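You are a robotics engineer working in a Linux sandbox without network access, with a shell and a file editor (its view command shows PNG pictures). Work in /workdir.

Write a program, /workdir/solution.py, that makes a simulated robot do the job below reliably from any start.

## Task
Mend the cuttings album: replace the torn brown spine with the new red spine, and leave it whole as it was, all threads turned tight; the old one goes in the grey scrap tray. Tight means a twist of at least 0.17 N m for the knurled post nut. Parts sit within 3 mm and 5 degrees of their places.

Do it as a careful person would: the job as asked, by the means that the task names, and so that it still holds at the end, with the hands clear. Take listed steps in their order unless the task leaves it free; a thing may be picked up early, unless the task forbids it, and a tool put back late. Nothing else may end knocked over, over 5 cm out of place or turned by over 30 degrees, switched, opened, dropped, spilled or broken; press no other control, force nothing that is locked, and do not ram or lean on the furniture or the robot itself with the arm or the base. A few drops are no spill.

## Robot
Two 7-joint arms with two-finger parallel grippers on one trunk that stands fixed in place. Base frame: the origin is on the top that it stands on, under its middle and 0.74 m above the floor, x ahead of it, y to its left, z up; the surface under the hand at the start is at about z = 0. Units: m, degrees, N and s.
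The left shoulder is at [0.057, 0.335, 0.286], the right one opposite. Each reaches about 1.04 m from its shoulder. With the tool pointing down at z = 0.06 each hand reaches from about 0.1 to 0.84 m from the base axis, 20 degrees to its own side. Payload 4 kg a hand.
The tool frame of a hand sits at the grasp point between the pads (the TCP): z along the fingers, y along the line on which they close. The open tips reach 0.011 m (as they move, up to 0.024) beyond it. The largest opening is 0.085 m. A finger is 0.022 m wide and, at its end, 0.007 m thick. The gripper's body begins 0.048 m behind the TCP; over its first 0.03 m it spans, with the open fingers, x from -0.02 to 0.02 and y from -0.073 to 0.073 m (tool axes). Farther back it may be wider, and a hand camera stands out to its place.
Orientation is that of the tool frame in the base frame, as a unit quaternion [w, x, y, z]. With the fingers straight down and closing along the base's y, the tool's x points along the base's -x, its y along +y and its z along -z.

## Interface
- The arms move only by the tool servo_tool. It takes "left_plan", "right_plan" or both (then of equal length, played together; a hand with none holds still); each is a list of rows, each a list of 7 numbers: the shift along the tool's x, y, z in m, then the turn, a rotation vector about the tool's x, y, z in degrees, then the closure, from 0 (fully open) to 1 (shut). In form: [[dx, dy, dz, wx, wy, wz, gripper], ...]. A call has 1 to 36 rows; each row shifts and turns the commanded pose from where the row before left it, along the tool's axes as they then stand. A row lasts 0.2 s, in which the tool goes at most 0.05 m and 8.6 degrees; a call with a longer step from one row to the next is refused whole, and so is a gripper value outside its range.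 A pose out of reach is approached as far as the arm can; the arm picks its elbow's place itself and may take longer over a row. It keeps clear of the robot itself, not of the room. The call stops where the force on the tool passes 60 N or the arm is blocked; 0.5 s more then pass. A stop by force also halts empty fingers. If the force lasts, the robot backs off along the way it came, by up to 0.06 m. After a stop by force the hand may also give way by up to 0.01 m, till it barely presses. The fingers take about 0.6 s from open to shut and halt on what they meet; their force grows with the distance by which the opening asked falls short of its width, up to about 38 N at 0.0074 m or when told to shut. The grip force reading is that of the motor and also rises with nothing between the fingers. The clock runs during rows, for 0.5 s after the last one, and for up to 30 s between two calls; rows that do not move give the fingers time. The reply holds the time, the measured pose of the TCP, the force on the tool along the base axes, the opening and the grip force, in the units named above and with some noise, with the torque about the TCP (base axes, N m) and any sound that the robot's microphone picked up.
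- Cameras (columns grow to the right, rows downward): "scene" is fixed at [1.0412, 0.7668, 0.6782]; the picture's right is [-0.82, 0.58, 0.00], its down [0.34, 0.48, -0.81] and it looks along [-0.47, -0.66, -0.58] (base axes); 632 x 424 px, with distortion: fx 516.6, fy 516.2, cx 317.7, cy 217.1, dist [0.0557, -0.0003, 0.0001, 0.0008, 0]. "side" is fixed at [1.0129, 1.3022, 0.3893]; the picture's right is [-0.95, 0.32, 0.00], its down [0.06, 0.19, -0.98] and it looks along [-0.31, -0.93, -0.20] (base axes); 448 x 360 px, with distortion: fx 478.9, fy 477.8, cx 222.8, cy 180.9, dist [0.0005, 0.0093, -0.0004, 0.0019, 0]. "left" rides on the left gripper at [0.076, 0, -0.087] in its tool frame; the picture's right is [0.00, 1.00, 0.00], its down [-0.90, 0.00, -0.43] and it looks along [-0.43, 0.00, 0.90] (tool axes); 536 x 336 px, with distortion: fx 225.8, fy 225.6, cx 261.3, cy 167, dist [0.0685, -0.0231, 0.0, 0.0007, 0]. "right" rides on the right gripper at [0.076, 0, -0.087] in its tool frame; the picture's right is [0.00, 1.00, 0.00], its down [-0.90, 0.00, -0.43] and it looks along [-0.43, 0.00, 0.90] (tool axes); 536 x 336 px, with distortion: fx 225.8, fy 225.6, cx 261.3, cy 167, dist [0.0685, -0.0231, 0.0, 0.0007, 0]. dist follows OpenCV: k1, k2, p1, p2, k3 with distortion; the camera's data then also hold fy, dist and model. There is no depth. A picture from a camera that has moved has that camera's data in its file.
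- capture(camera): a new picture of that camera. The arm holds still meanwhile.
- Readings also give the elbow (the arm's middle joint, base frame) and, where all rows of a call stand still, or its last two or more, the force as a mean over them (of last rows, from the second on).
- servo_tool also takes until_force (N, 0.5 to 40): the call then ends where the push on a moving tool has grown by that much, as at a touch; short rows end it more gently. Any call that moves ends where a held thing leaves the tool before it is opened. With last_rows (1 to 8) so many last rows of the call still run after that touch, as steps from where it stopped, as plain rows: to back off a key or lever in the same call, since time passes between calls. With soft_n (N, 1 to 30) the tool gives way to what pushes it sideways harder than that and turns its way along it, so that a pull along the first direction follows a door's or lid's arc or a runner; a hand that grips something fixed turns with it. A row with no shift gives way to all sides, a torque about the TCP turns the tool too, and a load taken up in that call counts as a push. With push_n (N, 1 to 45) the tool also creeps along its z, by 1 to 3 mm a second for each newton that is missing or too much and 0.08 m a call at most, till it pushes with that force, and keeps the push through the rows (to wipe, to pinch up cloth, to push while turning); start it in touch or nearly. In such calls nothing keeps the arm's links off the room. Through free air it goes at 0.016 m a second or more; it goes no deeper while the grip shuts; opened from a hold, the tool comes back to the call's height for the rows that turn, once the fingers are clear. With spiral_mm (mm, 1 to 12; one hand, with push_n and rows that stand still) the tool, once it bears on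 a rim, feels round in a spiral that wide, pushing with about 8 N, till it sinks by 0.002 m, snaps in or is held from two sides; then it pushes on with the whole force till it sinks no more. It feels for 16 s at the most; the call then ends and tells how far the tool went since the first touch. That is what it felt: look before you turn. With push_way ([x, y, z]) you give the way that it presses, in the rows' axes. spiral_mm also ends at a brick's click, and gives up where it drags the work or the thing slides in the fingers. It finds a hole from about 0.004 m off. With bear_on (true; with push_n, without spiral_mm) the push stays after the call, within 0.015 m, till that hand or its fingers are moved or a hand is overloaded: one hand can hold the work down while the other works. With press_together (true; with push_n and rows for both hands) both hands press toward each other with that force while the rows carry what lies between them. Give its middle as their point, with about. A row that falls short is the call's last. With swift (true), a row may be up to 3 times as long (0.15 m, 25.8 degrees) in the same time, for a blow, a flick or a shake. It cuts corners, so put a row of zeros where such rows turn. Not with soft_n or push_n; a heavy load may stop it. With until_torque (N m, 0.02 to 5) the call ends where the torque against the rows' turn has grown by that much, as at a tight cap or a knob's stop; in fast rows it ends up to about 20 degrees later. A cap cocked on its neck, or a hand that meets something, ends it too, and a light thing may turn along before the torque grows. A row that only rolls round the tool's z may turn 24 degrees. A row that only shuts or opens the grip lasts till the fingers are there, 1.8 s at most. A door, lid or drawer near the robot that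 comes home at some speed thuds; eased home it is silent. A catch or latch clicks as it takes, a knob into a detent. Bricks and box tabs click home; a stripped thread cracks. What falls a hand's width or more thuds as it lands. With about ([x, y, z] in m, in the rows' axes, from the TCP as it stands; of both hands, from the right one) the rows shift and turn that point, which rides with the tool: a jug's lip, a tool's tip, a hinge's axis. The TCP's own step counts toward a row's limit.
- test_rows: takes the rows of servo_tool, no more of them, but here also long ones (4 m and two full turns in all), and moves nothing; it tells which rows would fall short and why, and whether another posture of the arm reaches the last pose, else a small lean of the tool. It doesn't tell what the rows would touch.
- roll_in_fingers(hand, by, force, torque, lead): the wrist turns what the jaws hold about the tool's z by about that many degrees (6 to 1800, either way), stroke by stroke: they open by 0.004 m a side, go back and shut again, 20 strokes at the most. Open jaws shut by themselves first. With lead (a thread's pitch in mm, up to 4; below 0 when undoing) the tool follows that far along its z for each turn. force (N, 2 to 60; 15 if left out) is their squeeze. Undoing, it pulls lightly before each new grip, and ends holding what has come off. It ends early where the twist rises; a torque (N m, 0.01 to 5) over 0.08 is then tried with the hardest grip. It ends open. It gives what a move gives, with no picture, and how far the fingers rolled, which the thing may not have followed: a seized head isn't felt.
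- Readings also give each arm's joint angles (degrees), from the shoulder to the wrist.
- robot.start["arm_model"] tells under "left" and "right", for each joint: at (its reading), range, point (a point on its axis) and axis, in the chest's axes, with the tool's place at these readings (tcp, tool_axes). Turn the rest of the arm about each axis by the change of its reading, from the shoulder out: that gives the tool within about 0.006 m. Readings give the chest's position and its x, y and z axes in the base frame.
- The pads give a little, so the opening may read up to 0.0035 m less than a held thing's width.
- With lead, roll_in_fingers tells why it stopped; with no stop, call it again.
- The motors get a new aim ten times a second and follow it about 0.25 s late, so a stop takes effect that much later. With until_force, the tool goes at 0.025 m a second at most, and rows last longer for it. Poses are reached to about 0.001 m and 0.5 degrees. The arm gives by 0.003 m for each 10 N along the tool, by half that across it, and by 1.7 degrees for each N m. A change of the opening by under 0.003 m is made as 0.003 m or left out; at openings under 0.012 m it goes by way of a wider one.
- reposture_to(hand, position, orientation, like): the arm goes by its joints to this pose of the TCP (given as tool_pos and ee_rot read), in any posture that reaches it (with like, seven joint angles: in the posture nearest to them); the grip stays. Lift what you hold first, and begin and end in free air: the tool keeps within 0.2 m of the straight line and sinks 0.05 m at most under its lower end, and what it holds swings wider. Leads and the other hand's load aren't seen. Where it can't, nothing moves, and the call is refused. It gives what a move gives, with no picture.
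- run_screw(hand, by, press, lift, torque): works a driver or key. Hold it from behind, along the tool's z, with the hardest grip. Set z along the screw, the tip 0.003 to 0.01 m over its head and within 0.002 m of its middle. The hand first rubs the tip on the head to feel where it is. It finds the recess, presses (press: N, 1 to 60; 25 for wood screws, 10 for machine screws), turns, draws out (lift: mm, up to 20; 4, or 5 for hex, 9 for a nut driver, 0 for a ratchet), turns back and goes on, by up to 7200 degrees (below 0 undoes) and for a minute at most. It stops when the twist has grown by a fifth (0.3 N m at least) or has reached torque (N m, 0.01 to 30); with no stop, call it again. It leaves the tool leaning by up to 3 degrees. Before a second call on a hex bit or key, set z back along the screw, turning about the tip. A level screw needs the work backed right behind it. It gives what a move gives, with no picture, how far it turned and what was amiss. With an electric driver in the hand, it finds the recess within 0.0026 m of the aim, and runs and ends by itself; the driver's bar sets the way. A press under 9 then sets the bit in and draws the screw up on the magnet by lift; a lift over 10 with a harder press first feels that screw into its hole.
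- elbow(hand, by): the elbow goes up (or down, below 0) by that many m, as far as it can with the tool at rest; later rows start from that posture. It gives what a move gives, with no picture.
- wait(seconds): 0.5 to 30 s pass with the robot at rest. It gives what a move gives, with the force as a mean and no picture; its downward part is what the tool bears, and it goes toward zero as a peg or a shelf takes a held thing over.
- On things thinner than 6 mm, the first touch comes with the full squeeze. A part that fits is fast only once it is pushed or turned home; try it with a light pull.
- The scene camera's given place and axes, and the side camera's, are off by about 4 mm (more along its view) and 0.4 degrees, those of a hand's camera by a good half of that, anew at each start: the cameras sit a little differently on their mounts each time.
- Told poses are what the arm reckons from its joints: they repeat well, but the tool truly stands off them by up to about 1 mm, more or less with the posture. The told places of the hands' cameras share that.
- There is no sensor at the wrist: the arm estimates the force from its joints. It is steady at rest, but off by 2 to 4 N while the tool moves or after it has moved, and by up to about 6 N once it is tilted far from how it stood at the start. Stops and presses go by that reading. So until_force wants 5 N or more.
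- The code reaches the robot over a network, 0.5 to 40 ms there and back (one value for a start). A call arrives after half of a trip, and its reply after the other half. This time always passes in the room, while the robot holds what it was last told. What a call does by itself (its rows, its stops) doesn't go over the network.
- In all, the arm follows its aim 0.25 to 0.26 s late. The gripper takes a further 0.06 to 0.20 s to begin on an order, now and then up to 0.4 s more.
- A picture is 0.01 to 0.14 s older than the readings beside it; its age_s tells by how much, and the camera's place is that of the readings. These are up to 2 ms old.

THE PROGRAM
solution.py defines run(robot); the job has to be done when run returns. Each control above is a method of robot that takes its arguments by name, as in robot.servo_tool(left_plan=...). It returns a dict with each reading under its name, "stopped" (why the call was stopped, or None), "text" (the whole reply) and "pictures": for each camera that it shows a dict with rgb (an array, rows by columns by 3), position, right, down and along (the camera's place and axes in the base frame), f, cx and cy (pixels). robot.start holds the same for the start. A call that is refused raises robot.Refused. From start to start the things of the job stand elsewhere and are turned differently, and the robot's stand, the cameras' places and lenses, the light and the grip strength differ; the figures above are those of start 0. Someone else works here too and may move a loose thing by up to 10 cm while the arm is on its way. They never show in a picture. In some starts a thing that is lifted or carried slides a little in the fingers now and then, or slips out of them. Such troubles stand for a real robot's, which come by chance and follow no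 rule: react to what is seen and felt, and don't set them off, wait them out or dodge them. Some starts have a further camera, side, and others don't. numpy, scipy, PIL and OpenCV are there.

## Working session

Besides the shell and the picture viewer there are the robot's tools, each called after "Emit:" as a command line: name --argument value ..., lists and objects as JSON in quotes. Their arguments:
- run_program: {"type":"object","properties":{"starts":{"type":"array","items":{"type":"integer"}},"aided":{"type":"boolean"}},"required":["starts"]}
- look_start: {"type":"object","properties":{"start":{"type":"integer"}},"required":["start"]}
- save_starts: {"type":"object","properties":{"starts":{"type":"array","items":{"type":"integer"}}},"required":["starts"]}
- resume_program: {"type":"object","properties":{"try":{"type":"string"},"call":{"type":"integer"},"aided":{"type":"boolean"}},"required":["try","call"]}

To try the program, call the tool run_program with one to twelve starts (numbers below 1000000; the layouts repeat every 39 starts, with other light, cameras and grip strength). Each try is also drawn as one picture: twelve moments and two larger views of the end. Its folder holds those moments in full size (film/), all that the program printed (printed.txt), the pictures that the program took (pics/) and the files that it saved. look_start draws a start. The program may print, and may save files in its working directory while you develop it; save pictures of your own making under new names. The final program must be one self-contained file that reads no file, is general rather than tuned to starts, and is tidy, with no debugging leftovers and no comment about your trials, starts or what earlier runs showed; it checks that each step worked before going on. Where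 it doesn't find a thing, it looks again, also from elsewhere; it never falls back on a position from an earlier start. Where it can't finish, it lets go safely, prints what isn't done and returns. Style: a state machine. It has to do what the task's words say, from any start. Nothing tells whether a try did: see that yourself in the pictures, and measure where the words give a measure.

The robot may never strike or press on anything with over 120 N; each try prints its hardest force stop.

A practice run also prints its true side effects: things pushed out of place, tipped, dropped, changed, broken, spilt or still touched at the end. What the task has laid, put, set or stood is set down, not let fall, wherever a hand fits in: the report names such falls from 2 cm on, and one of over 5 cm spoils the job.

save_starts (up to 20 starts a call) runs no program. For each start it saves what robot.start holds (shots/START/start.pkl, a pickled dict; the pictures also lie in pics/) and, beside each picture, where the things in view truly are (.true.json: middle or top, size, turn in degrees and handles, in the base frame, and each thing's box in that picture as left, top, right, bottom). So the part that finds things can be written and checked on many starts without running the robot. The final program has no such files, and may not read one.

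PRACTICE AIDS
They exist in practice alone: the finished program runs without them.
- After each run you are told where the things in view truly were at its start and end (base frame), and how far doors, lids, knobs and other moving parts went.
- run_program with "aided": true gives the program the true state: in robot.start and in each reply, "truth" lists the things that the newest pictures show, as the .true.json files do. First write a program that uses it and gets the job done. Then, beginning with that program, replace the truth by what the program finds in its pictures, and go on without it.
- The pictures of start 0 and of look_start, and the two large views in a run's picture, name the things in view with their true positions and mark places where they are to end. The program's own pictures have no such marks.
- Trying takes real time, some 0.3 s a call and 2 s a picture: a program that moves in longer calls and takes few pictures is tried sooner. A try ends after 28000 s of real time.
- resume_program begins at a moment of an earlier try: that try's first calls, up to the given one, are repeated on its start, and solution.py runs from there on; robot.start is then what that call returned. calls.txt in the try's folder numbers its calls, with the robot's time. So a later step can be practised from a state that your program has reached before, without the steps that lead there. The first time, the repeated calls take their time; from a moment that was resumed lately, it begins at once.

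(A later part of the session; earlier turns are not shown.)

Emit:
run_program --starts '[2059,2062,2042,2051,2061,2047,2098,2101,2029,2033,2037,2055]'

```text
start 2059: the program ran to its end; ended at 1341 s after 583 calls; force stops 0; side effects: none; picture: runs/052_start2059/film.png
truly, at the start (base frame, m): green album block middle [0.572, -0.074, 0.03], turned 117.0 degrees; new red spine middle [0.562, 0.261, 0.007], turned -84.0 degrees; packing strip middle [0.63, -0.044, 0.043], turned 117.0 degrees; brass clamp bar middle [0.63, -0.044, 0.05], turned 117.0 degrees; knurled post nut middle [0.665, -0.11, 0.059], turned 117.0 degrees; knurled post nut middle [0.596, 0.023, 0.059], turned 117.0 degrees; torn brown spine middle [0.632, -0.043, 0.023], turned 117.0 degrees; grey scrap tray top [0.519, -0.421, 0.004], turned 92.0 degrees; grey scrap tray middle [0.519, -0.421, 0.015], turned 92.0 degrees; spine rest middle [0.515, 0.245, 0.018], turned 95.0 degrees; album leaflet middle [0.219, -0.035, 0.133], turned 102.0 degrees; small yellow t-shirt middle [0.302, -0.603, 0.043], its own corners (two of the hem, then the upper outer ends) [[0.365, -0.615, 0.007], [0.286, -0.627, 0.007], [0.279, -0.535, 0.026], [0.357, -0.66, 0.006]], the middle of its top edge [0.211, -0.549, 0.006], 15% lying open; small linen hamper middle [0.305, -0.602, 0.045], turned 90.0 degrees; red patch lead middle [0.394, 0.4, 0.003]; red patch plug middle [0.281, 0.383, 0.007], turned 90.0 degrees
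truly, at the end (base frame, m): green album block middle [0.572, -0.074, 0.03], turned 117.0 degrees; new red spine middle [0.633, -0.043, 0.023], turned 117.0 degrees; packing strip middle [0.631, -0.044, 0.043], turned 118.0 degrees; brass clamp bar middle [0.631, -0.044, 0.05], turned 117.0 degrees; knurled post nut middle [0.665, -0.111, 0.059], turned -4.0 degrees; knurled post nut middle [0.597, 0.023, 0.059], turned -5.0 degrees; torn brown spine middle [0.528, -0.422, 0.008], turned 92.0 degrees; grey scrap tray top [0.519, -0.421, 0.004], turned 92.0 degrees; white patch lead middle [0.394, 0.46, 0.003]; white patch plug middle [0.281, 0.478, 0.007], turned 90.0 degrees; white patch plug middle [0.281, 0.444, 0.007], turned 90.0 degrees; red patch plug middle [0.281, 0.417, 0.007], turned 90.0 degrees; red patch lead middle [0.394, 0.4, 0.003]; red patch plug middle [0.281, 0.383, 0.007], turned 90.0 degrees; album leaflet middle [0.219, -0.035, 0.133], turned 102.0 degrees; grey scrap tray middle [0.519, -0.421, 0.015], turned 92.0 degrees
1341 The album is mended.

start 2062: the program ran to its end; ended at 1929 s after 1430 calls; force stops 0; side effects: none; picture: runs/052_start2062/film.png
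truly, at the start (base frame, m): green album block middle [0.572, 0.038, 0.03], turned 88.0 degrees; new red spine middle [0.611, 0.335, 0.007], turned -88.0 degrees; packing strip middle [0.638, 0.036, 0.043], turned 88.0 degrees; brass clamp bar middle [0.638, 0.036, 0.05], turned 88.0 degrees; knurled post nut middle [0.635, -0.039, 0.059], turned 88.0 degrees; knurled post nut middle [0.641, 0.111, 0.059], turned 88.0 degrees; torn brown spine middle [0.64, 0.036, 0.023], turned 88.0 degrees; grey scrap tray top [0.546, -0.311, 0.004], turned 85.0 degrees; grey scrap tray middle [0.546, -0.311, 0.015], turned 85.0 degrees; white patch lead middle [0.394, 0.56, 0.003]; white patch plug middle [0.281, 0.578, 0.007], turned 90.0 degrees; red patch lead middle [0.394, 0.5, 0.003]; white patch plug middle [0.281, 0.544, 0.007], turned 90.0 degrees; red patch plug middle [0.281, 0.517, 0.007], turned 90.0 degrees; small yellow t-shirt middle [0.302, -0.503, 0.043], its own corners (two of the hem, then the upper outer ends) [[0.365, -0.515, 0.007], [0.286, -0.527, 0.007], [0.279, -0.435, 0.026], [0.357, -0.56, 0.006]], the middle of its top edge [0.211, -0.449, 0.006], 15% lying open; small linen hamper middle [0.305, -0.502, 0.045], turned 90.0 degrees
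truly, at the end (base frame, m): green album block middle [0.572, 0.037, 0.03], turned 88.0 degrees; new red spine middle [0.64, 0.034, 0.023], turned 88.0 degrees; packing strip middle [0.638, 0.035, 0.043], turned 88.0 degrees; brass clamp bar middle [0.638, 0.035, 0.05], turned 88.0 degrees; knurled post nut middle [0.54, -0.048, 0.037], turned 73.0 degrees; knurled post nut middle [0.618, 0.112, 0.044], turned 86.0 degrees; torn brown spine middle [0.553, -0.313, 0.008], turned 85.0 degrees; grey scrap tray top [0.546, -0.311, 0.004], turned 85.0 degrees; red patch lead middle [0.394, 0.5, 0.003]; red patch plug middle [0.281, 0.483, 0.007], turned 90.0 degrees; red patch plug middle [0.281, 0.517, 0.007], turned 90.0 degrees; white patch plug middle [0.281, 0.544, 0.007], turned 90.0 degrees; white patch lead middle [0.394, 0.56, 0.003]; white patch plug middle [0.281, 0.578, 0.007], turned 90.0 degrees; small yellow t-shirt middle [0.302, -0.503, 0.043], its own corners (two of the hem, then the upper outer ends) [[0.365, -0.515, 0.007], [0.286, -0.527, 0.007], [0.279, -0.435, 0.026], [0.357, -0.56, 0.006]], the middle of its top edge [0.211, -0.449, 0.006], 15% lying open; small linen hamper middle [0.305, -0.502, 0.045], turned 90.0 degrees
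859 Trouble while turning the post nuts tight: the post nut slipped out of the fingers.
992 Trouble while clearing the hand after trouble: the post nut is nowhere to be seen.
1128 Trouble while clearing the hand after trouble: the post nut is nowhere to be seen.
1268 Trouble while clearing the hand after trouble: the post nut is nowhere to be seen.
1408 Trouble while clearing the hand after trouble: the post nut is nowhere to be seen.
1530 Trouble while clearing the hand after trouble: the post nut is nowhere to be seen.
1666 Trouble while clearing the hand after trouble: the post nut is nowhere to be seen.
1784 Trouble while clearing the hand after trouble: the post nut is nowhere to be seen.
1922 Trouble while clearing the hand after trouble: the post nut is nowhere to be seen.
1922 Not done: turning the post nuts tight; checking the finished album.

start 2042: the program ran to its end; ended at 1325 s after 596 calls; force stops 0; side effects: none; picture: runs/052_start2042/film.png
truly, at the start (base frame, m): green album block middle [0.496, -0.093, 0.03], turned 73.0 degrees; new red spine middle [0.565, 0.264, 0.007], turned -97.0 degrees; packing strip middle [0.559, -0.112, 0.043], turned 73.0 degrees; brass clamp bar middle [0.559, -0.112, 0.05], turned 73.0 degrees; knurled post nut middle [0.537, -0.184, 0.059], turned 73.0 degrees; knurled post nut middle [0.581, -0.04, 0.059], turned 73.0 degrees; torn brown spine middle [0.561, -0.113, 0.023], turned 73.0 degrees; grey scrap tray top [0.498, -0.415, 0.004], turned 95.0 degrees; spine rest middle [0.509, 0.198, 0.018], turned 85.0 degrees; grey scrap tray middle [0.498, -0.415, 0.015], turned 95.0 degrees; album leaflet middle [0.19, 0.01, 0.133], turned 99.0 degrees; small yellow t-shirt middle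 [0.302, -0.603, 0.043], its own corners (two of the hem, then the upper outer ends) [[0.365, -0.615, 0.007], [0.286, -0.627, 0.007], [0.279, -0.535, 0.026], [0.357, -0.66, 0.006]], the middle of its top edge [0.211, -0.549, 0.006], 15% lying open; small linen hamper middle [0.305, -0.602, 0.045], turned 90.0 degrees
truly, at the end (base frame, m): green album block middle [0.495, -0.094, 0.03], turned 73.0 degrees; new red spine middle [0.56, -0.114, 0.023], turned 73.0 degrees; packing strip middle [0.558, -0.114, 0.043], turned 73.0 degrees; brass clamp bar middle [0.558, -0.114, 0.05], turned 73.0 degrees; knurled post nut middle [0.536, -0.185, 0.059], turned -66.0 degrees; knurled post nut middle [0.58, -0.042, 0.059], turned -48.0 degrees; torn brown spine middle [0.507, -0.414, 0.008], turned 95.0 degrees; grey scrap tray top [0.498, -0.415, 0.004], turned 95.0 degrees; white patch lead middle [0.394, 0.46, 0.003]; white patch plug middle [0.281, 0.478, 0.007], turned 90.0 degrees; white patch plug middle [0.281, 0.444, 0.007], turned 90.0 degrees; red patch plug middle [0.281, 0.417, 0.007], turned 90.0 degrees; red patch lead middle [0.394, 0.4, 0.003]; red patch plug middle [0.281, 0.383, 0.007], turned 90.0 degrees; album leaflet middle [0.19, 0.01, 0.133], turned 99.0 degrees; grey scrap tray middle [0.498, -0.415, 0.015], turned 95.0 degrees
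1326 The album is mended.

start 2051: the program ran to its end; ended at 1747 s after 1016 calls; force stops 0; side effects: ca strip on the floor; picture: runs/052_start2051/film.png
truly, at the start (base frame, m): green album block middle [0.621, -0.099, 0.03], turned 83.0 degrees; new red spine middle [0.479, 0.249, 0.007], turned 104.0 degrees; packing strip middle [0.687, -0.106, 0.043], turned 83.0 degrees; brass clamp bar middle [0.687, -0.106, 0.05], turned 83.0 degrees; knurled post nut middle [0.678, -0.181, 0.059], turned 83.0 degrees; knurled post nut middle [0.695, -0.032, 0.059], turned 83.0 degrees; torn brown spine middle [0.688, -0.106, 0.023], turned 83.0 degrees; grey scrap tray top [0.508, -0.429, 0.004], turned 80.0 degrees; grey scrap tray middle [0.508, -0.429, 0.015], turned 80.0 degrees; album leaflet middle [0.26, -0.01, 0.133], turned 71.0 degrees; spine rest middle [0.52, 0.238, 0.018], turned 104.0 degrees; small yellow t-shirt middle [0.302, -0.603, 0.043], its own corners (two of the hem, then the upper outer ends) [[0.365, -0.615, 0.007], [0.286, -0.627, 0.007], [0.279, -0.535, 0.026], [0.357, -0.66, 0.006]], the middle of its top edge [0.211, -0.549, 0.006], 15% lying open; small linen hamper middle [0.305, -0.602, 0.045], turned 90.0 degrees; red patch lead middle [0.394, 0.4, 0.003]
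truly, at the end (base frame, m): 
654 Trouble while putting the brown spine in the tray: the brown spine slipped out of the fingers.
742 Trouble while fitting the red spine: the left arm did not get through: stopped in row 1 (left hand): the held thing left the tool; the commanded pose is now the measured one.
917 Trouble while putting the packing strip back: the packing strip slipped out of the fingers.
1173 Trouble while putting the packing strip back: the packing strip is nowhere to be seen.
1258 Trouble while clearing the hand after trouble: the album is nowhere to be seen.
1339 Trouble while clearing the hand after trouble: the album is nowhere to be seen.
1419 Trouble while clearing the hand after trouble: the album is nowhere to be seen.
1498 Trouble while clearing the hand after trouble: the album is nowhere to be seen.
1578 Trouble while clearing the hand after trouble: the album is nowhere to be seen.
1655 Trouble while clearing the hand after trouble: the album is nowhere to be seen.
1738 Trouble while clearing the hand after trouble: the album is nowhere to be seen.
1738 Not done: putting the packing strip back; putting the clamp bar back; turning the post nuts tight; checking the finished album.

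start 2061: the program ran to its end; ended at 1473 s after 684 calls; force stops 0; side effects: none; picture: runs/052_start2061/film.png
truly, at the start (base frame, m): green album block middle [0.503, 0.017, 0.03], turned 66.0 degrees; new red spine middle [0.534, 0.411, 0.007], turned -90.0 degrees; packing strip middle [0.563, -0.01, 0.043], turned 66.0 degrees; brass clamp bar middle [0.563, -0.01, 0.05], turned 66.0 degrees; knurled post nut middle [0.533, -0.079, 0.059], turned 66.0 degrees; knurled post nut middle [0.594, 0.058, 0.059], turned 66.0 degrees; torn brown spine middle [0.565, -0.011, 0.023], turned 66.0 degrees; grey scrap tray top [0.511, -0.323, 0.004], turned 82.0 degrees; grey scrap tray middle [0.511, -0.323, 0.015], turned 82.0 degrees; album leaflet middle [0.184, -0.04, 0.133], turned 94.0 degrees; small yellow t-shirt middle [0.302, -0.503, 0.043], its own corners (two of the hem, then the upper outer ends) [[0.365, -0.515, 0.007], [0.286, -0.527, 0.007], [0.279, -0.435, 0.026], [0.357, -0.56, 0.006]], the middle of its top edge [0.211, -0.449, 0.006], 15% lying open; small linen hamper middle [0.305, -0.502, 0.045], turned 90.0 degrees; spine rest middle [0.479, 0.326, 0.018], turned 85.0 degrees
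truly, at the end (base frame, m): green album block middle [0.503, 0.016, 0.03], turned 66.0 degrees; new red spine middle [0.566, -0.012, 0.023], turned 66.0 degrees; packing strip middle [0.564, -0.012, 0.043], turned 66.0 degrees; brass clamp bar middle [0.564, -0.011, 0.05], turned 66.0 degrees; knurled post nut middle [0.533, -0.08, 0.059], turned -59.0 degrees; knurled post nut middle [0.594, 0.057, 0.059], turned -57.0 degrees; torn brown spine middle [0.521, -0.324, 0.008], turned 82.0 degrees; grey scrap tray top [0.511, -0.323, 0.004], turned 82.0 degrees; red patch lead middle [0.394, 0.5, 0.003]; red patch plug middle [0.281, 0.483, 0.007], turned 90.0 degrees; red patch plug middle [0.281, 0.517, 0.007], turned 90.0 degrees; white patch plug middle [0.281, 0.544, 0.007], turned 90.0 degrees; white patch lead middle [0.394, 0.56, 0.003]; white patch plug middle [0.281, 0.578, 0.007], turned 90.0 degrees; small yellow t-shirt middle [0.302, -0.503, 0.043], its own corners (two of the hem, then the upper outer ends) [[0.365, -0.515, 0.007], [0.286, -0.527, 0.007], [0.279, -0.435, 0.026], [0.357, -0.56, 0.006]], the middle of its top edge [0.211, -0.449, 0.006], 15% lying open; album leaflet middle [0.184, -0.04, 0.133], turned 94.0 degrees
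truly, parts that move: blue mailer right front ear turns from 90 (shut) to 0 (open) degrees: -0 at the start, -0 to -0 on the way, -0 at the end
750 Trouble while fitting the red spine: the red spine slipped out of the fingers.
1473 The album is mended.

start 2047: the program ran to its end; ended at 1240 s after 512 calls; force stops 0; side effects: none; picture: runs/052_start2047/film.png
truly, at the start (base frame, m): green album block middle [0.427, 0.178, 0.03], turned 79.0 degrees; new red spine middle [0.42, 0.493, 0.026], turned 91.0 degrees; packing strip middle [0.491, 0.166, 0.043], turned 79.0 degrees; brass clamp bar middle [0.491, 0.166, 0.05], turned 79.0 degrees; knurled post nut middle [0.478, 0.092, 0.059], turned 79.0 degrees; knurled post nut middle [0.505, 0.239, 0.059], turned 79.0 degrees; torn brown spine middle [0.493, 0.165, 0.023], turned 79.0 degrees; grey scrap tray top [0.507, -0.151, 0.004], turned 85.0 degrees; grey scrap tray middle [0.507, -0.151, 0.015], turned 85.0 degrees; spine rest middle [0.418, 0.493, 0.018], turned 91.0 degrees; album leaflet middle [0.187, 0.032, 0.133], turned 85.0 degrees; small yellow t-shirt middle [0.252, -0.353, 0.043], its own corners (two of the hem, then the upper outer ends) [[0.315, -0.365, 0.007], [0.236, -0.378, 0.007], [0.228, -0.285, 0.026], [0.307, -0.41, 0.006]], the middle of its top edge [0.161, -0.299, 0.006], 15% lying open; red patch lead middle [0.344, 0.65, 0.003]; small linen hamper middle [0.255, -0.352, 0.045], turned 90.0 degrees; red patch plug middle [0.231, 0.633, 0.007], turned 90.0 degrees; white patch lead middle [0.344, 0.71, 0.003]
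truly, at the end (base frame, m): green album block middle [0.426, 0.176, 0.03], turned 79.0 degrees; new red spine middle [0.492, 0.163, 0.023], turned 79.0 degrees; packing strip middle [0.491, 0.164, 0.043], turned 78.0 degrees; brass clamp bar middle [0.49, 0.164, 0.05], turned 79.0 degrees; knurled post nut middle [0.476, 0.09, 0.059], turned -22.0 degrees; knurled post nut middle [0.505, 0.237, 0.059], turned -30.0 degrees; torn brown spine middle [0.515, -0.153, 0.008], turned 85.0 degrees; grey scrap tray top [0.507, -0.151, 0.004], turned 85.0 degrees; small yellow t-shirt middle [0.252, -0.353, 0.043], its own corners (two of the hem, then the upper outer ends) [[0.315, -0.365, 0.007], [0.236, -0.378, 0.007], [0.228, -0.285, 0.026], [0.307, -0.41, 0.006]], the middle of its top edge [0.161, -0.299, 0.006], 15% lying open; small linen hamper middle [0.255, -0.352, 0.045], turned 90.0 degrees; spine rest middle [0.417, 0.493, 0.018], turned 91.0 degrees; red patch lead middle [0.344, 0.65, 0.003]; red patch plug middle [0.231, 0.633, 0.007], turned 90.0 degrees; red patch plug middle [0.231, 0.667, 0.007], turned 90.0 degrees; white patch lead middle [0.344, 0.71, 0.003]; white patch plug middle [0.231, 0.694, 0.007], turned 90.0 degrees
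979 Trouble while turning the post nuts tight: the post nut slipped out of the fingers.
1240 The album is mended.

start 2098: the program ran to its end; ended at 1320 s after 579 calls; force stops 0; side effects: none; picture: runs/052_start2098/film.png
truly, at the start (base frame, m): green album block middle [0.572, -0.074, 0.03], turned 117.0 degrees; new red spine middle [0.562, 0.261, 0.007], turned -84.0 degrees; packing strip middle [0.63, -0.044, 0.043], turned 117.0 degrees; brass clamp bar middle [0.63, -0.044, 0.05], turned 117.0 degrees; knurled post nut middle [0.665, -0.11, 0.059], turned 117.0 degrees; knurled post nut middle [0.596, 0.023, 0.059], turned 117.0 degrees; torn brown spine middle [0.632, -0.043, 0.023], turned 117.0 degrees; grey scrap tray top [0.519, -0.421, 0.004], turned 92.0 degrees; spine rest middle [0.515, 0.245, 0.018], turned 95.0 degrees; album leaflet middle [0.219, -0.035, 0.133], turned 102.0 degrees; grey scrap tray middle [0.519, -0.421, 0.015], turned 92.0 degrees; red patch lead middle [0.394, 0.4, 0.003]; red patch plug middle [0.281, 0.383, 0.007], turned 90.0 degrees; small yellow t-shirt middle [0.302, -0.603, 0.043], its own corners (two of the hem, then the upper outer ends) [[0.365, -0.615, 0.007], [0.286, -0.627, 0.007], [0.279, -0.535, 0.026], [0.357, -0.66, 0.006]], the middle of its top edge [0.211, -0.549, 0.006], 15% lying open; red patch plug middle [0.281, 0.417, 0.007], turned 90.0 degrees; small linen hamper middle [0.305, -0.602, 0.045], turned 90.0 degrees
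truly, at the end (base frame, m): green album block middle [0.573, -0.074, 0.03], turned 117.0 degrees; new red spine middle [0.633, -0.044, 0.023], turned 117.0 degrees; packing strip middle [0.632, -0.045, 0.043], turned 117.0 degrees; brass clamp bar middle [0.631, -0.045, 0.05], turned 117.0 degrees; knurled post nut middle [0.665, -0.111, 0.059], turned -17.0 degrees; knurled post nut middle [0.597, 0.022, 0.059], turned -15.0 degrees; torn brown spine middle [0.528, -0.422, 0.008], turned 91.0 degrees; grey scrap tray top [0.519, -0.421, 0.004], turned 92.0 degrees; white patch lead middle [0.394, 0.46, 0.003]; white patch plug middle [0.281, 0.478, 0.007], turned 90.0 degrees; white patch plug middle [0.281, 0.444, 0.007], turned 90.0 degrees; red patch plug middle [0.281, 0.417, 0.007], turned 90.0 degrees; red patch lead middle [0.394, 0.4, 0.003]; red patch plug middle [0.281, 0.383, 0.007], turned 90.0 degrees; album leaflet middle [0.219, -0.035, 0.133], turned 102.0 degrees; grey scrap tray middle [0.519, -0.421, 0.015], turned 92.0 degrees
1320 The album is mended.

start 2101: the program ran to its end; ended at 1328 s after 572 calls; force stops 0; side effects: none; picture: runs/052_start2101/film.png
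truly, at the start (base frame, m): green album block middle [0.572, 0.038, 0.03], turned 88.0 degrees; new red spine middle [0.611, 0.335, 0.007], turned -88.0 degrees; packing strip middle [0.638, 0.036, 0.043], turned 88.0 degrees; brass clamp bar middle [0.638, 0.036, 0.05], turned 88.0 degrees; knurled post nut middle [0.635, -0.039, 0.059], turned 88.0 degrees; knurled post nut middle [0.641, 0.111, 0.059], turned 88.0 degrees; torn brown spine middle [0.64, 0.036, 0.023], turned 88.0 degrees; grey scrap tray top [0.546, -0.311, 0.004], turned 85.0 degrees; grey scrap tray middle [0.546, -0.311, 0.015], turned 85.0 degrees; album leaflet middle [0.243, 0.001, 0.133], turned 71.0 degrees; small yellow t-shirt middle [0.302, -0.503, 0.043], its own corners (two of the hem, then the upper outer ends) [[0.365, -0.515, 0.007], [0.286, -0.527, 0.007], [0.279, -0.435, 0.026], [0.357, -0.56, 0.006]], the middle of its top edge [0.211, -0.449, 0.006], 15% lying open; small linen hamper middle [0.305, -0.502, 0.045], turned 90.0 degrees; spine rest middle [0.511, 0.347, 0.018], turned 68.0 degrees
truly, at the end (base frame, m): green album block middle [0.572, 0.038, 0.03], turned 88.0 degrees; new red spine middle [0.639, 0.035, 0.023], turned 88.0 degrees; packing strip middle [0.638, 0.035, 0.043], turned 88.0 degrees; brass clamp bar middle [0.638, 0.035, 0.05], turned 88.0 degrees; knurled post nut middle [0.635, -0.04, 0.059], turned -25.0 degrees; knurled post nut middle [0.641, 0.11, 0.059], turned -33.0 degrees; torn brown spine middle [0.553, -0.312, 0.008], turned 86.0 degrees; grey scrap tray top [0.546, -0.311, 0.004], turned 85.0 degrees; red patch lead middle [0.394, 0.5, 0.003]; red patch plug middle [0.281, 0.483, 0.007], turned 90.0 degrees; red patch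 plug middle [0.281, 0.517, 0.007], turned 90.0 degrees; white patch plug middle [0.281, 0.544, 0.007], turned 90.0 degrees; white patch lead middle [0.394, 0.56, 0.003]; white patch plug middle [0.281, 0.578, 0.007], turned 90.0 degrees; small yellow t-shirt middle [0.302, -0.503, 0.043], its own corners (two of the hem, then the upper outer ends) [[0.365, -0.515, 0.007], [0.286, -0.527, 0.007], [0.279, -0.435, 0.026], [0.357, -0.56, 0.006]], the middle of its top edge [0.211, -0.449, 0.006], 15% lying open; small linen hamper middle [0.305, -0.502, 0.045], turned 90.0 degrees
1328 The album is mended.

start 2029: the program ran to its end; ended at 1244 s after 525 calls; force stops 0; side effects: none; picture: runs/052_start2029/film.png
truly, at the start (base frame, m): green album block middle [0.544, 0.01, 0.03], turned 127.0 degrees; new red spine middle [0.515, 0.344, 0.026], turned 105.0 degrees; packing strip middle [0.597, 0.05, 0.043], turned 127.0 degrees; brass clamp bar middle [0.597, 0.05, 0.05], turned 127.0 degrees; knurled post nut middle [0.642, -0.01, 0.059], turned 127.0 degrees; knurled post nut middle [0.552, 0.11, 0.059], turned 127.0 degrees; torn brown spine middle [0.598, 0.051, 0.023], turned 127.0 degrees; grey scrap tray top [0.501, -0.317, 0.004], turned 81.0 degrees; grey scrap tray middle [0.501, -0.317, 0.015], turned 81.0 degrees; album leaflet middle [0.215, 0.032, 0.133], turned 87.0 degrees; spine rest middle [0.514, 0.344, 0.018], turned 105.0 degrees; small yellow t-shirt middle [0.302, -0.503, 0.043], its own corners (two of the hem, then the upper outer ends) [[0.365, -0.515, 0.007], [0.286, -0.527, 0.007], [0.279, -0.435, 0.026], [0.357, -0.56, 0.006]], the middle of its top edge [0.211, -0.449, 0.006], 15% lying open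; small linen hamper middle [0.305, -0.502, 0.045], turned 90.0 degrees; red patch lead middle [0.394, 0.5, 0.003]; red patch plug middle [0.281, 0.483, 0.007], turned 90.0 degrees
truly, at the end (base frame, m): green album block middle [0.543, 0.01, 0.03], turned 127.0 degrees; new red spine middle [0.598, 0.05, 0.023], turned 127.0 degrees; packing strip middle [0.596, 0.049, 0.043], turned 127.0 degrees; brass clamp bar middle [0.596, 0.05, 0.05], turned 127.0 degrees; knurled post nut middle [0.641, -0.011, 0.059], turned -12.0 degrees; knurled post nut middle [0.551, 0.109, 0.059], turned -19.0 degrees; torn brown spine middle [0.509, -0.319, 0.008], turned 83.0 degrees; grey scrap tray top [0.501, -0.317, 0.004], turned 81.0 degrees; red patch lead middle [0.394, 0.5, 0.003]; red patch plug middle [0.281, 0.483, 0.007], turned 90.0 degrees; red patch plug middle [0.281, 0.517, 0.007], turned 90.0 degrees; white patch plug middle [0.281, 0.544, 0.007], turned 90.0 degrees; white patch lead middle [0.394, 0.56, 0.003]; white patch plug middle [0.281, 0.578, 0.007], turned 90.0 degrees; small yellow t-shirt middle [0.302, -0.503, 0.043], its own corners (two of the hem, then the upper outer ends) [[0.365, -0.515, 0.007], [0.286, -0.527, 0.007], [0.279, -0.435, 0.026], [0.357, -0.56, 0.006]], the middle of its top edge [0.211, -0.449, 0.006], 15% lying open; small linen hamper middle [0.305, -0.502, 0.045], turned 90.0 degrees
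truly, parts that move: blue mailer right front ear turns from 90 (shut) to 0 (open) degrees: -0 at the start, -0 to -0 on the way, -0 at the end
1244 The album is mended.

start 2033: the program ran to its end; ended at 1248 s after 519 calls; force stops 0; side effects: none; picture: runs/052_start2033/film.png
truly, at the start (base frame, m): green album block middle [0.468, 0.178, 0.03], turned 74.0 degrees; new red spine middle [0.54, 0.517, 0.024], turned 92.0 degrees; packing strip middle [0.532, 0.159, 0.043], turned 74.0 degrees; brass clamp bar middle [0.532, 0.159, 0.05], turned 74.0 degrees; knurled post nut middle [0.511, 0.087, 0.059], turned 74.0 degrees; knurled post nut middle [0.553, 0.231, 0.059], turned 74.0 degrees; torn brown spine middle [0.533, 0.159, 0.023], turned 74.0 degrees; grey scrap tray top [0.535, -0.128, 0.004], turned 97.0 degrees; spine rest middle [0.505, 0.5, 0.018], turned 76.0 degrees; grey scrap tray middle [0.535, -0.128, 0.015], turned 97.0 degrees; album leaflet middle [0.218, 0.045, 0.133], turned 90.0 degrees; small yellow t-shirt middle [0.302, -0.353, 0.043], its own corners (two of the hem, then the upper outer ends) [[0.364, -0.365, 0.007], [0.285, -0.378, 0.007], [0.278, -0.285, 0.026], [0.357, -0.41, 0.006]], the middle of its top edge [0.211, -0.299, 0.006], 15% lying open; red patch lead middle [0.394, 0.649, 0.003]; small linen hamper middle [0.305, -0.352, 0.045], turned 90.0 degrees; red patch plug middle [0.281, 0.633, 0.007], turned 90.0 degrees
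truly, at the end (base frame, m): green album block middle [0.468, 0.176, 0.03], turned 73.0 degrees; new red spine middle [0.532, 0.156, 0.023], turned 73.0 degrees; packing strip middle [0.531, 0.156, 0.043], turned 73.0 degrees; brass clamp bar middle [0.53, 0.157, 0.05], turned 73.0 degrees; knurled post nut middle [0.509, 0.085, 0.059], turned -49.0 degrees; knurled post nut middle [0.553, 0.228, 0.059], turned -67.0 degrees; torn brown spine middle [0.544, -0.129, 0.008], turned 97.0 degrees; grey scrap tray top [0.535, -0.128, 0.004], turned 97.0 degrees; small yellow t-shirt middle [0.302, -0.353, 0.043], its own corners (two of the hem, then the upper outer ends) [[0.364, -0.365, 0.007], [0.285, -0.378, 0.007], [0.278, -0.285, 0.026], [0.357, -0.41, 0.006]], the middle of its top edge [0.211, -0.299, 0.006], 15% lying open; small linen hamper middle [0.305, -0.352, 0.045], turned 90.0 degrees; spine rest middle [0.505, 0.5, 0.018], turned 76.0 degrees; red patch plug middle [0.281, 0.633, 0.007], turned 90.0 degrees; red patch lead middle [0.394, 0.649, 0.003]; red patch plug middle [0.281, 0.667, 0.007], turned 90.0 degrees; white patch plug middle [0.281, 0.694, 0.007], turned 90.0 degrees; white patch lead middle [0.394, 0.71, 0.003]
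truly, parts that move: blue mailer front wall turns from 90 (shut) to 0 (open) degrees: 0 at the start, 0 to 0 on the way, 0 at the end; blue mailer left front ear turns from 90 (shut) to 0 (open) degrees: -0 at the start, -0 to -0 on the way, -0 at the end
1248 The album is mended.

start 2037: the program ran to its end; ended at 1310 s after 567 calls; force stops 0; side effects: none; picture: runs/052_start2037/film.png
truly, at the start (base frame, m): green album block middle [0.496, 0.115, 0.03], turned 55.0 degrees; new red spine middle [0.571, 0.484, 0.004], turned -60.0 degrees; packing strip middle [0.55, 0.077, 0.043], turned 55.0 degrees; brass clamp bar middle [0.55, 0.077, 0.05], turned 55.0 degrees; knurled post nut middle [0.507, 0.015, 0.059], turned 55.0 degrees; knurled post nut middle [0.593, 0.138, 0.059], turned 55.0 degrees; torn brown spine middle [0.552, 0.076, 0.023], turned 55.0 degrees; grey scrap tray top [0.508, -0.233, 0.004], turned 91.0 degrees; spine rest middle [0.525, 0.398, 0.018], turned 120.0 degrees; grey scrap tray middle [0.508, -0.233, 0.015], turned 91.0 degrees; small yellow t-shirt middle [0.302, -0.403, 0.043], its own corners (two of the hem, then the upper outer ends) [[0.365, -0.415, 0.007], [0.286, -0.427, 0.007], [0.279, -0.335, 0.026], [0.357, -0.46, 0.006]], the middle of its top edge [0.211, -0.349, 0.006], 15% lying open; small linen hamper middle [0.305, -0.402, 0.045], turned 90.0 degrees; album leaflet middle [0.198, -0.006, 0.133], turned 97.0 degrees; red patch lead middle [0.394, 0.6, 0.003]
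truly, at the end (base frame, m): green album block middle [0.496, 0.113, 0.03], turned 55.0 degrees; new red spine middle [0.551, 0.073, 0.023], turned 55.0 degrees; packing strip middle [0.55, 0.074, 0.043], turned 55.0 degrees; brass clamp bar middle [0.55, 0.075, 0.05], turned 54.0 degrees; knurled post nut middle [0.506, 0.014, 0.059], turned -82.0 degrees; knurled post nut middle [0.593, 0.136, 0.059], turned -63.0 degrees; torn brown spine middle [0.513, -0.233, 0.008], turned 91.0 degrees; grey scrap tray top [0.508, -0.233, 0.004], turned 91.0 degrees; small yellow t-shirt middle [0.302, -0.403, 0.043], its own corners (two of the hem, then the upper outer ends) [[0.365, -0.415, 0.007], [0.286, -0.427, 0.007], [0.279, -0.335, 0.026], [0.357, -0.46, 0.006]], the middle of its top edge [0.211, -0.349, 0.006], 15% lying open; small linen hamper middle [0.305, -0.402, 0.045], turned 90.0 degrees; red patch plug middle [0.281, 0.583, 0.007], turned 90.0 degrees; red patch lead middle [0.394, 0.6, 0.003]; red patch plug middle [0.281, 0.617, 0.007], turned 90.0 degrees; white patch plug middle [0.281, 0.644, 0.007], turned 90.0 degrees; white patch lead middle [0.394, 0.66, 0.003]; spine rest middle [0.525, 0.398, 0.018], turned 120.0 degrees
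truly, parts that move: blue mailer right front ear turns from 90 (shut) to 0 (open) degrees: -0 at the start, -0 to -0 on the way, -0 at the end
1310 The album is mended.

start 2055: the program ran to its end; ended at 1231 s after 538 calls; force stops 0; side effects: none; picture: runs/052_start2055/film.png
truly, at the start (base frame, m): green album block middle [0.516, 0.115, 0.03], turned 106.0 degrees; new red spine middle [0.501, 0.44, 0.026], turned 122.0 degrees; packing strip middle [0.579, 0.133, 0.043], turned 106.0 degrees; brass clamp bar middle [0.579, 0.133, 0.05], turned 106.0 degrees; knurled post nut middle [0.599, 0.061, 0.059], turned 106.0 degrees; knurled post nut middle [0.559, 0.205, 0.059], turned 106.0 degrees; torn brown spine middle [0.581, 0.134, 0.023], turned 106.0 degrees; grey scrap tray top [0.558, -0.22, 0.004], turned 101.0 degrees; album leaflet middle [0.253, 0.088, 0.133], turned 88.0 degrees; grey scrap tray middle [0.558, -0.22, 0.015], turned 101.0 degrees; small yellow t-shirt middle [0.302, -0.403, 0.043], its own corners (two of the hem, then the upper outer ends) [[0.365, -0.415, 0.007], [0.286, -0.427, 0.007], [0.279, -0.335, 0.026], [0.357, -0.46, 0.006]], the middle of its top edge [0.211, -0.349, 0.006], 15% lying open; small linen hamper middle [0.305, -0.402, 0.045], turned 90.0 degrees; spine rest middle [0.5, 0.439, 0.018], turned 122.0 degrees
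truly, at the end (base frame, m): green album block middle [0.515, 0.115, 0.03], turned 106.0 degrees; new red spine middle [0.581, 0.133, 0.023], turned 106.0 degrees; packing strip middle [0.579, 0.134, 0.043], turned 106.0 degrees; brass clamp bar middle [0.579, 0.133, 0.05], turned 106.0 degrees; knurled post nut middle [0.599, 0.061, 0.059], turned -16.0 degrees; knurled post nut middle [0.558, 0.205, 0.059], turned -28.0 degrees; torn brown spine middle [0.566, -0.219, 0.008], turned 101.0 degrees; grey scrap tray top [0.558, -0.22, 0.004], turned 101.0 degrees; small yellow t-shirt middle [0.302, -0.403, 0.043], its own corners (two of the hem, then the upper outer ends) [[0.365, -0.415, 0.007], [0.286, -0.427, 0.007], [0.279, -0.335, 0.026], [0.357, -0.46, 0.006]], the middle of its top edge [0.211, -0.349, 0.006], 15% lying open; small linen hamper middle [0.305, -0.402, 0.045], turned 90.0 degrees; red patch plug middle [0.281, 0.583, 0.007], turned 90.0 degrees; red patch lead middle [0.394, 0.6, 0.003]; red patch plug middle [0.281, 0.617, 0.007], turned 90.0 degrees; spine rest middle [0.5, 0.439, 0.018], turned 122.0 degrees; white patch plug middle [0.281, 0.644, 0.007], turned 90.0 degrees; white patch lead middle [0.394, 0.66, 0.003]
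1231 The album is mended.
```

```bash
cd /workdir; grep -a -v "fit[0-9]" runs/052_start2062/log.txt | sed -n '/DO_UP_NUTS/,$p' | head -70 | cut -c1-200
```

```text
 837.7 #437 DO_UP_NUTS
 837.7 #437   plan post nut left (105, 0, 0, 0)
 851.1 #449   around post nut 0.7 -0.5 -0.6 y-0.0 p0.0 r0.0
 857.8 #453   held post nut True 0.3 -0.3 -14.7 y-105.0 p0.0 r0.0 w24.0
 859.0 #454    servo l  stopped in row 3 (left hand): the held thing left the tool; the comman z95.8 w16.3 F [1.2, 0.7, -2.5] J3,7 8 -29
 859.0 #454 PRINT Trouble while turning the post nuts tight: the post nut slipped out of the fingers.
 859.0 #454 RECOVER
 859.0 #454   release post nut lost
 868.7 #464   identify album True loose 638.0 34.8 0.0 y87.9 p0.0 r0.0 cpu9
 879.3 #474   identify post nut True loose 562.3 -29.2 69.7 y87.9 p-0.3 r-0.6 cpu10
 890.3 #485   identify post nut False loose 562.3 -29.2 69.7 y87.9 p-0.3 r-0.6 cpu10
 918.9 #511   identify post nut True loose 542.3 -48.4 68.9 y-0.0 p0.1 r-0.0 cpu10
 930.0 #521   identify post nut False loose 542.3 -48.4 68.9 y-0.0 p0.1 r-0.0 cpu11
 940.3 #530   identify post nut True loose 544.4 -49.0 69.5 y0.0 p0.0 r0.9 cpu11
 951.2 #540   identify post nut False loose 544.4 -49.0 69.5 y0.0 p0.0 r0.9 cpu11
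 962.7 #551   identify post nut False loose 544.4 -49.0 69.5 y0.0 p0.0 r0.9 cpu11
 971.9 #559   identify post nut False loose 544.4 -49.0 69.5 y0.0 p0.0 r0.9 cpu12
 982.3 #569   identify post nut False loose 544.4 -49.0 69.5 y0.0 p0.0 r0.9 cpu12
 992.5 #579   identify post nut False loose 544.4 -49.0 69.5 y0.0 p0.0 r0.9 cpu12
 992.5 #579 PRINT Trouble while clearing the hand after trouble: the post nut is nowhere to be seen.
 992.5 #579 RECOVER
1002.0 #589   identify album True loose 638.1 35.0 0.0 y87.9 p0.0 r0.0 cpu12
1009.6 #597   identify post nut False lost 544.4 -48.7 69.5 y-0.0 p0.0 r0.9 cpu13
1040.0 #624   identify post nut True loose 542.3 -48.5 68.7 y0.0 p0.0 r-0.1 cpu13
1051.0 #634   identify post nut False loose 542.3 -48.5 68.7 y0.0 p0.0 r-0.1 cpu13
1061.4 #643   identify post nut False loose 542.3 -48.5 68.7 y0.0 p0.0 r-0.1 cpu14
1071.1 #652   identify post nut True loose 548.0 -42.6 70.0 y0.0 p-0.1 r-0.4 cpu14
1083.2 #663   identify post nut False loose 548.0 -42.6 70.0 y0.0 p-0.1 r-0.4 cpu14
1095.0 #673   identify post nut False loose 548.0 -42.6 70.0 y0.0 p-0.1 r-0.4 cpu14
1103.6 #681   identify post nut True loose 545.2 -42.3 55.8 y0.0 p-0.1 r0.0 cpu15
1114.8 #691   identify post nut False loose 545.2 -42.3 55.8 y0.0 p-0.1 r0.0 cpu15
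1128.5 #702   identify post nut False loose 545.2 -42.3 55.8 y0.0 p-0.1 r0.0 cpu15
1128.5 #702 PRINT Trouble while clearing the hand after trouble: the post nut is nowhere to be seen.
1128.5 #702 RECOVER
1138.0 #712   identify album True loose 638.1 35.1 0.0 y87.9 p0.0 r0.0 cpu15
1145.3 #720   identify post nut False lost 545.2 -42.2 55.8 y0.0 p-0.1 r0.0 cpu16
1175.1 #746   identify post nut True loose 539.3 -49.7 68.8 y-0.0 p-0.2 r1.0 cpu16
1186.0 #756   identify post nut False loose 539.3 -49.7 68.8 y-0.0 p-0.2 r1.0 cpu16
1199.1 #767   identify post nut False loose 539.3 -49.7 68.8 y-0.0 p-0.2 r1.0 cpu17
1208.7 #776   identify post nut True loose 547.6 -43.0 69.6 y0.0 p-0.2 r-0.2 cpu17
1221.0 #787   identify post nut False loose 547.6 -43.0 69.6 y0.0 p-0.2 r-0.2 cpu17
1233.0 #798   identify post nut False loose 547.6 -43.0 69.6 y0.0 p-0.2 r-0.2 cpu17
1241.7 #806   identify post nut True loose 545.0 -42.7 55.9 y0.0 p-0.2 r-0.0 cpu17
1254.2 #817   identify post nut False loose 545.0 -42.7 55.9 y0.0 p-0.2 r-0.0 cpu18
1267.5 #829   identify post nut False loose 545.0 -42.7 55.9 y0.0 p-0.2 r-0.0 cpu18
1267.5 #829 PRINT Trouble while clearing the hand after trouble: the post nut is nowhere to be seen.
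1267.5 #829 RECOVER
1276.1 #838   identify album True loose 638.2 34.9 0.0 y87.8 p0.0 r0.0 cpu18
1284.2 #847   identify post nut False lost 545.0 -42.9 55.9 y-0.0 p-0.2 r-0.0 cpu18
1316.0 #874   identify post nut True loose 541.7 -48.2 68.2 y-0.0 p0.0 r0.0 cpu19
1328.2 #885   identify post nut False loose 541.7 -48.2 68.2 y-0.0 p0.0 r0.0 cpu19
1340.2 #896   identify post nut False loose 541.7 -48.2 68.2 y-0.0 p0.0 r0.0 cpu19
1350.7 #906   identify post nut True loose 547.8 -42.7 70.4 y0.0 p-0.2 r-0.5 cpu20
1361.5 #916   identify post nut False loose 547.8 -42.7 70.4 y0.0 p-0.2 r-0.5 cpu20
1373.5 #927   identify post nut False loose 547.8 -42.7 70.4 y0.0 p-0.2 r-0.5 cpu20
1382.2 #935   identify post nut True loose 545.2 -42.4 55.8 y0.0 p-0.2 r-0.0 cpu20
1394.5 #946   identify post nut False loose 545.2 -42.4 55.8 y0.0 p-0.2 r-0.0 cpu21
1408.4 #957   identify post nut False loose 545.2 -42.4 55.8 y0.0 p-0.2 r-0.0 cpu21
1408.4 #957 PRINT Trouble while clearing the hand after trouble: the post nut is nowhere to be seen.
1408.4 #957 RECOVER
1417.9 #966   identify album True loose 637.7 34.9 0.0 y87.8 p0.0 r0.0 cpu21
1425.4 #974   identify post nut False lost 544.6 -42.3 55.8 y-0.0 p-0.2 r-0.0 cpu22
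1457.0 #1002   identify post nut True loose 541.5 -48.9 68.7 y0.0 p0.0 r0.2 cpu22
1468.0 #1012   identify post nut False loose 541.5 -48.9 68.7 y0.0 p0.0 r0.2 cpu22
1478.1 #1021   identify post nut False loose 541.5 -48.9 68.7 y0.0 p0.0 r0.2 cpu22
1487.3 #1030   identify post nut False loose 541.5 -48.9 68.7 y0.0 p0.0 r0.2 cpu23
1496.5 #1039   identify post nut False loose 541.5 -48.9 68.7 y0.0 p0.0 r0.2 cpu23
1505.9 #1048   identify post nut True loose 545.8 -42.6 55.9 y-0.0 p-0.2 r0.1 cpu23
1518.1 #1059   identify post nut False loose 545.8 -42.6 55.9 y-0.0 p-0.2 r0.1 cpu23
1530.5 #1070   identify post nut False loose 545.8 -42.6 55.9 y-0.0 p-0.2 r0.1 cpu24
```

```bash
cd /workdir; grep -a -v "fit[0-9]" runs/052_start2051/log.txt | sed -n '/SCRAP_OLD/,$p' | head -120 | cut -c1-200
```

```text
 614.0 #212 SCRAP_OLD
 627.0 #224   identify scrap tray True loose 506.2 -430.1 0.0 y80.2 p0.0 r0.0 cpu5
 627.0 #224   plan brown spine right (0, 0, 0, 0)
 642.1 #236   around brown spine -0.2 0.7 0.9 y-0.0 p-0.3 r0.2
 649.8 #240   held brown spine True 0.4 1.4 -16.5 y0.1 p0.4 r5.6 w43.7
 653.0 #242   held brown spine True 0.4 1.5 -16.8 y0.2 p0.1 r4.5 w43.7
 654.5 #243    servo r  stopped in row 4 (right hand): the held thing left the tool; the comma z122.9 w36.0 F [-1.7, 2.4, 1.3] J3,7 14 -77
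 654.5 #243 PRINT Trouble while putting the brown spine in the tray: the brown spine slipped out of the fingers.
 654.5 #243 RECOVER
 654.5 #243   release brown spine lost
 668.5 #255   identify album True loose 685.8 -107.2 0.0 y83.3 p0.0 r0.0 cpu6
 680.2 #266   identify brown spine True tray 494.8 -404.5 33.0 y87.5 p-4.9 r-38.5 cpu6
 680.2 #266 SCRAP_OLD
 680.2 #266 FIT_SPINE
 695.9 #279   identify red spine True loose 465.7 245.2 18.7 y104.2 p0.3 r-41.1 cpu24
 695.9 #279   plan red spine left (180, 0, 0, 0)
 740.0 #296    servo l  stopped in row 15 (left hand): the force on the tool changed by as muc z33.5 w60.4 F [2.8, -0.1, 0.9] J3,7 23 -150
 740.0 #296   around red spine -0.1 -0.5 3.9 y0.1 p-0.0 r-0.3
 742.1 #297    servo l  stopped in row 1 (left hand): the held thing left the tool; the comman z38.0 w39.6 F [2.7, 0.5, 11.1] J3,7 21 -149
 742.1 #297 PRINT Trouble while fitting the red spine: the left arm did not get through: stopped in row 1 (left hand): the held thing left the tool; the commanded pose is now the measured one.
 742.1 #297 RECOVER
 743.4 #298    servo l  stopped in row 4 (left hand): the held thing left the tool; the comman z43.4 w36.7 F [2.2, 0.2, -0.2] J3,7 21 -149
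 743.4 #298   release red spine lost
 763.6 #315   identify album True loose 686.1 -107.9 0.0 y83.3 p0.0 r0.0 cpu24
 775.6 #326   identify red spine True loose 466.2 244.4 18.3 y104.0 p0.1 r-40.6 cpu44
 775.6 #326 FIT_SPINE
 775.6 #326   plan red spine left (0, 0, 0, 0)
 807.2 #336    servo l  stopped in row 16 (left hand): the force on the tool changed by as muc z31.3 w60.7 F [1.7, 2.0, 1.7] J3,7 26 26
 807.2 #336   around red spine 2.0 1.1 0.8 y-0.2 p-0.2 r-0.5
 817.3 #340   held red spine True -0.9 3.6 -12.7 y0.1 p-1.0 r-16.3 w46.0
 835.8 #354   held red spine True -0.3 3.4 -14.6 y-0.1 p-1.6 r-12.9 w46.0
 840.5 #357   lowered True 0.7 0.1 -1.6 y-0.0 p-0.5 r0.3
 840.5 #357   release red spine park
 844.4 #360 FIT_SPINE
 844.4 #360   plan red spine right (0, 0, 0, 0)
 866.5 #375   around red spine -0.3 0.8 0.1 y0.2 p0.3 r0.2
 871.2 #379   held red spine True -0.1 1.5 -15.3 y-0.0 p-0.7 r-0.5 w43.7
 883.1 #390   held red spine True 0.7 1.9 -16.1 y-0.1 p-0.8 r-0.5 w43.7
 887.6 #397   held red spine True 0.7 1.9 -16.2 y0.0 p-0.8 r-0.2 w43.7
 895.5 #402    servo r  stopped in row 20 (right hand): the force on the tool changed by as mu z55.5 w43.7 F [-2.2, 1.5, 2.2] J3,7 19 -109
 895.5 #402   lowered True 1.6 0.5 -0.7 y-0.1 p-0.1 r0.2
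 895.5 #402   release red spine seat
 897.7 #405 FIT_STRIP
 897.7 #405   plan packing strip right (0, 0, 0, 0)
 907.9 #415   around packing strip 0.0 0.9 -0.7 y-0.1 p0.0 r0.3
 915.0 #419   held packing strip True 0.3 -0.2 -18.4 y-0.1 p0.4 r-0.2 w26.0
 916.7 #421    servo r  stopped in row 1 (right hand): the held thing left the tool; the comma z90.4 w18.0 F [0.0, 1.4, 0.7] J3,7 19 -108
 916.7 #421 PRINT Trouble while putting the packing strip back: the packing strip slipped out of the fingers.
 916.7 #421 RECOVER
 916.7 #421   release packing strip lost
 929.2 #433   identify album True loose 685.6 -107.2 0.0 y83.2 p0.0 r0.0 cpu46
 940.0 #443   identify packing strip True loose 736.2 -111.8 6.0 y83.4 p0.0 r0.0 cpu47
 951.4 #453   identify packing strip True loose 735.9 -111.7 5.5 y83.4 p0.0 r0.0 cpu48
 951.4 #453 FIT_STRIP
 951.4 #453   plan packing strip right (0, 0, 0, 0)
 965.1 #462    servo r  stopped in row 11 (right hand): the force on the tool changed by as mu z56.7 w37.2 F [-1.0, -0.1, 1.4] J3,7 15 -111
 966.4 #463   plan packing strip right (0, 0, -0.04, 0)
 970.2 #466    servo r  stopped in row 11 (right hand): the force on the tool changed by as mu z56.5 w37.2 F [0.5, 1.4, 2.5] J3,7 15 -107
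 971.5 #467   plan packing strip right (0, -6, 0.04, 0)
 975.6 #470    servo r  stopped in row 11 (right hand): the force on the tool changed by as mu z57.0 w37.2 F [0.3, 1.1, 2.1] J3,7 12 -111
 977.1 #471   plan packing strip right (0, 0, -0.06, 0)
 981.1 #474    servo r  stopped in row 11 (right hand): the force on the tool changed by as mu z57.0 w37.2 F [0.2, 1.6, 1.6] J3,7 15 -105
 982.4 #475   plan packing strip right (0, -6, 0, 0)
 999.4 #486    servo r  stopped in row 2 (right hand): the force on the tool changed by as muc z29.7 w0.0 F [-0.4, 2.9, 2.1] J3,7 14 -111
1004.1 #488    SOUND heard: thud, thud
1006.4 #490   plan packing strip right (0, -6, -0.02, 0)
1019.6 #502   identify packing strip False loose 756.0 -113.7 6.4 y83.5 p0.6 r-0.3 cpu54
1051.5 #526   identify packing strip True loose 314.3 194.8 14.9 y160.0 p-1.4 r88.5 cpu59
1064.2 #534   identify packing strip False loose 314.3 194.8 14.9 y160.0 p-1.4 r88.5 cpu64
1078.1 #542   identify packing strip False loose 314.3 194.8 14.9 y160.0 p-1.4 r88.5 cpu69
1102.0 #557   identify packing strip True loose 195.7 -282.3 24.5 y80.5 p-6.3 r82.4 cpu73
1123.4 #571   identify packing strip False loose 195.7 -282.3 24.5 y80.5 p-6.3 r82.4 cpu76
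1149.1 #587   identify packing strip False loose 195.7 -282.3 24.5 y80.5 p-6.3 r82.4 cpu81
1160.5 #594   identify packing strip True loose 146.2 120.0 16.8 y72.4 p2.1 r-82.2 cpu85
1172.6 #602   identify packing strip False loose 146.2 120.0 16.8 y72.4 p2.1 r-82.2 cpu88
1172.6 #602 PRINT Trouble while putting the packing strip back: the packing strip is nowhere to be seen.
1172.6 #602 RECOVER
1189.5 #615   identify album False loose 685.6 -107.2 0.0 y83.2 p0.0 r0.0 cpu92
1218.8 #638   identify album False loose 685.6 -107.2 0.0 y83.2 p0.0 r0.0 cpu96
1235.1 #648   identify album False loose 685.6 -107.2 0.0 y83.2 p0.0 r0.0 cpu100
1247.2 #656   identify album False loose 685.6 -107.2 0.0 y83.2 p0.0 r0.0 cpu104
1258.0 #663   identify album False loose 685.6 -107.2 0.0 y83.2 p0.0 r0.0 cpu108
1258.0 #663 PRINT Trouble while clearing the hand after trouble: the album is nowhere to be seen.
1258.0 #663 RECOVER
1271.1 #672   identify album False lost 685.6 -107.2 0.0 y83.2 p0.0 r0.0 cpu112
1300.7 #696   identify album False lost 685.6 -107.2 0.0 y83.2 p0.0 r0.0 cpu116
1317.3 #707   identify album False lost 685.6 -107.2 0.0 y83.2 p0.0 r0.0 cpu120
1328.1 #714   identify album False lost 685.6 -107.2 0.0 y83.2 p0.0 r0.0 cpu124
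1339.4 #722   identify album False lost 685.6 -107.2 0.0 y83.2 p0.0 r0.0 cpu127
1339.4 #722 PRINT Trouble while clearing the hand after trouble: the album is nowhere to be seen.
1339.4 #722 RECOVER
1351.6 #731   identify album False lost 685.6 -107.2 0.0 y83.2 p0.0 r0.0 cpu131
1381.3 #754   identify album False lost 685.6 -107.2 0.0 y83.2 p0.0 r0.0 cpu135
1397.7 #764   identify album False lost 685.6 -107.2 0.0 y83.2 p0.0 r0.0 cpu139
1409.3 #772   identify album False lost 685.6 -107.2 0.0 y83.2 p0.0 r0.0 cpu142
1419.3 #779   identify album False lost 685.6 -107.2 0.0 y83.2 p0.0 r0.0 cpu145
1419.3 #779 PRINT Trouble while clearing the hand after trouble: the album is nowhere to be seen.
1419.3 #779 RECOVER
1431.3 #788   identify album False lost 685.6 -107.2 0.0 y83.2 p0.0 r0.0 cpu149
1459.8 #812   identify album False lost 685.6 -107.2 0.0 y83.2 p0.0 r0.0 cpu153
1477.4 #823   identify album False lost 685.6 -107.2 0.0 y83.2 p0.0 r0.0 cpu156
1487.9 #830   identify album False lost 685.6 -107.2 0.0 y83.2 p0.0 r0.0 cpu160
1498.3 #837   identify album False lost 685.6 -107.2 0.0 y83.2 p0.0 r0.0 cpu164
1498.3 #837 PRINT Trouble while clearing the hand after trouble: the album is nowhere to be seen.
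1498.3 #837 RECOVER
1511.1 #846   identify album False lost 685.6 -107.2 0.0 y83.2 p0.0 r0.0 cpu167
1539.4 #870   identify album False lost 685.6 -107.2 0.0 y83.2 p0.0 r0.0 cpu171
1555.5 #880   identify album False lost 685.6 -107.2 0.0 y83.2 p0.0 r0.0 cpu175
1567.2 #888   identify album False lost 685.6 -107.2 0.0 y83.2 p0.0 r0.0 cpu179
1577.8 #895   identify album False lost 685.6 -107.2 0.0 y83.2 p0.0 r0.0 cpu183
1577.8 #895 PRINT Trouble while clearing the hand after trouble: the album is nowhere to be seen.
1577.8 #895 RECOVER
1590.5 #904   identify album False lost 685.6 -107.2 0.0 y83.2 p0.0 r0.0 cpu187
1618.6 #927   identify album False lost 685.6 -107.2 0.0 y83.2 p0.0 r0.0 cpu191
1634.5 #937   identify album False lost 685.6 -107.2 0.0 y83.2 p0.0 r0.0 cpu195
1645.2 #944   identify album False lost 685.6 -107.2 0.0 y83.2 p0.0 r0.0 cpu199
1654.9 #950   identify album False lost 685.6 -107.2 0.0 y83.2 p0.0 r0.0 cpu203
1654.9 #950 PRINT Trouble while clearing the hand after trouble: the album is nowhere to be seen.
1654.9 #950 RECOVER
1668.0 #959   identify album False lost 685.6 -107.2 0.0 y83.2 p0.0 r0.0 cpu207
```

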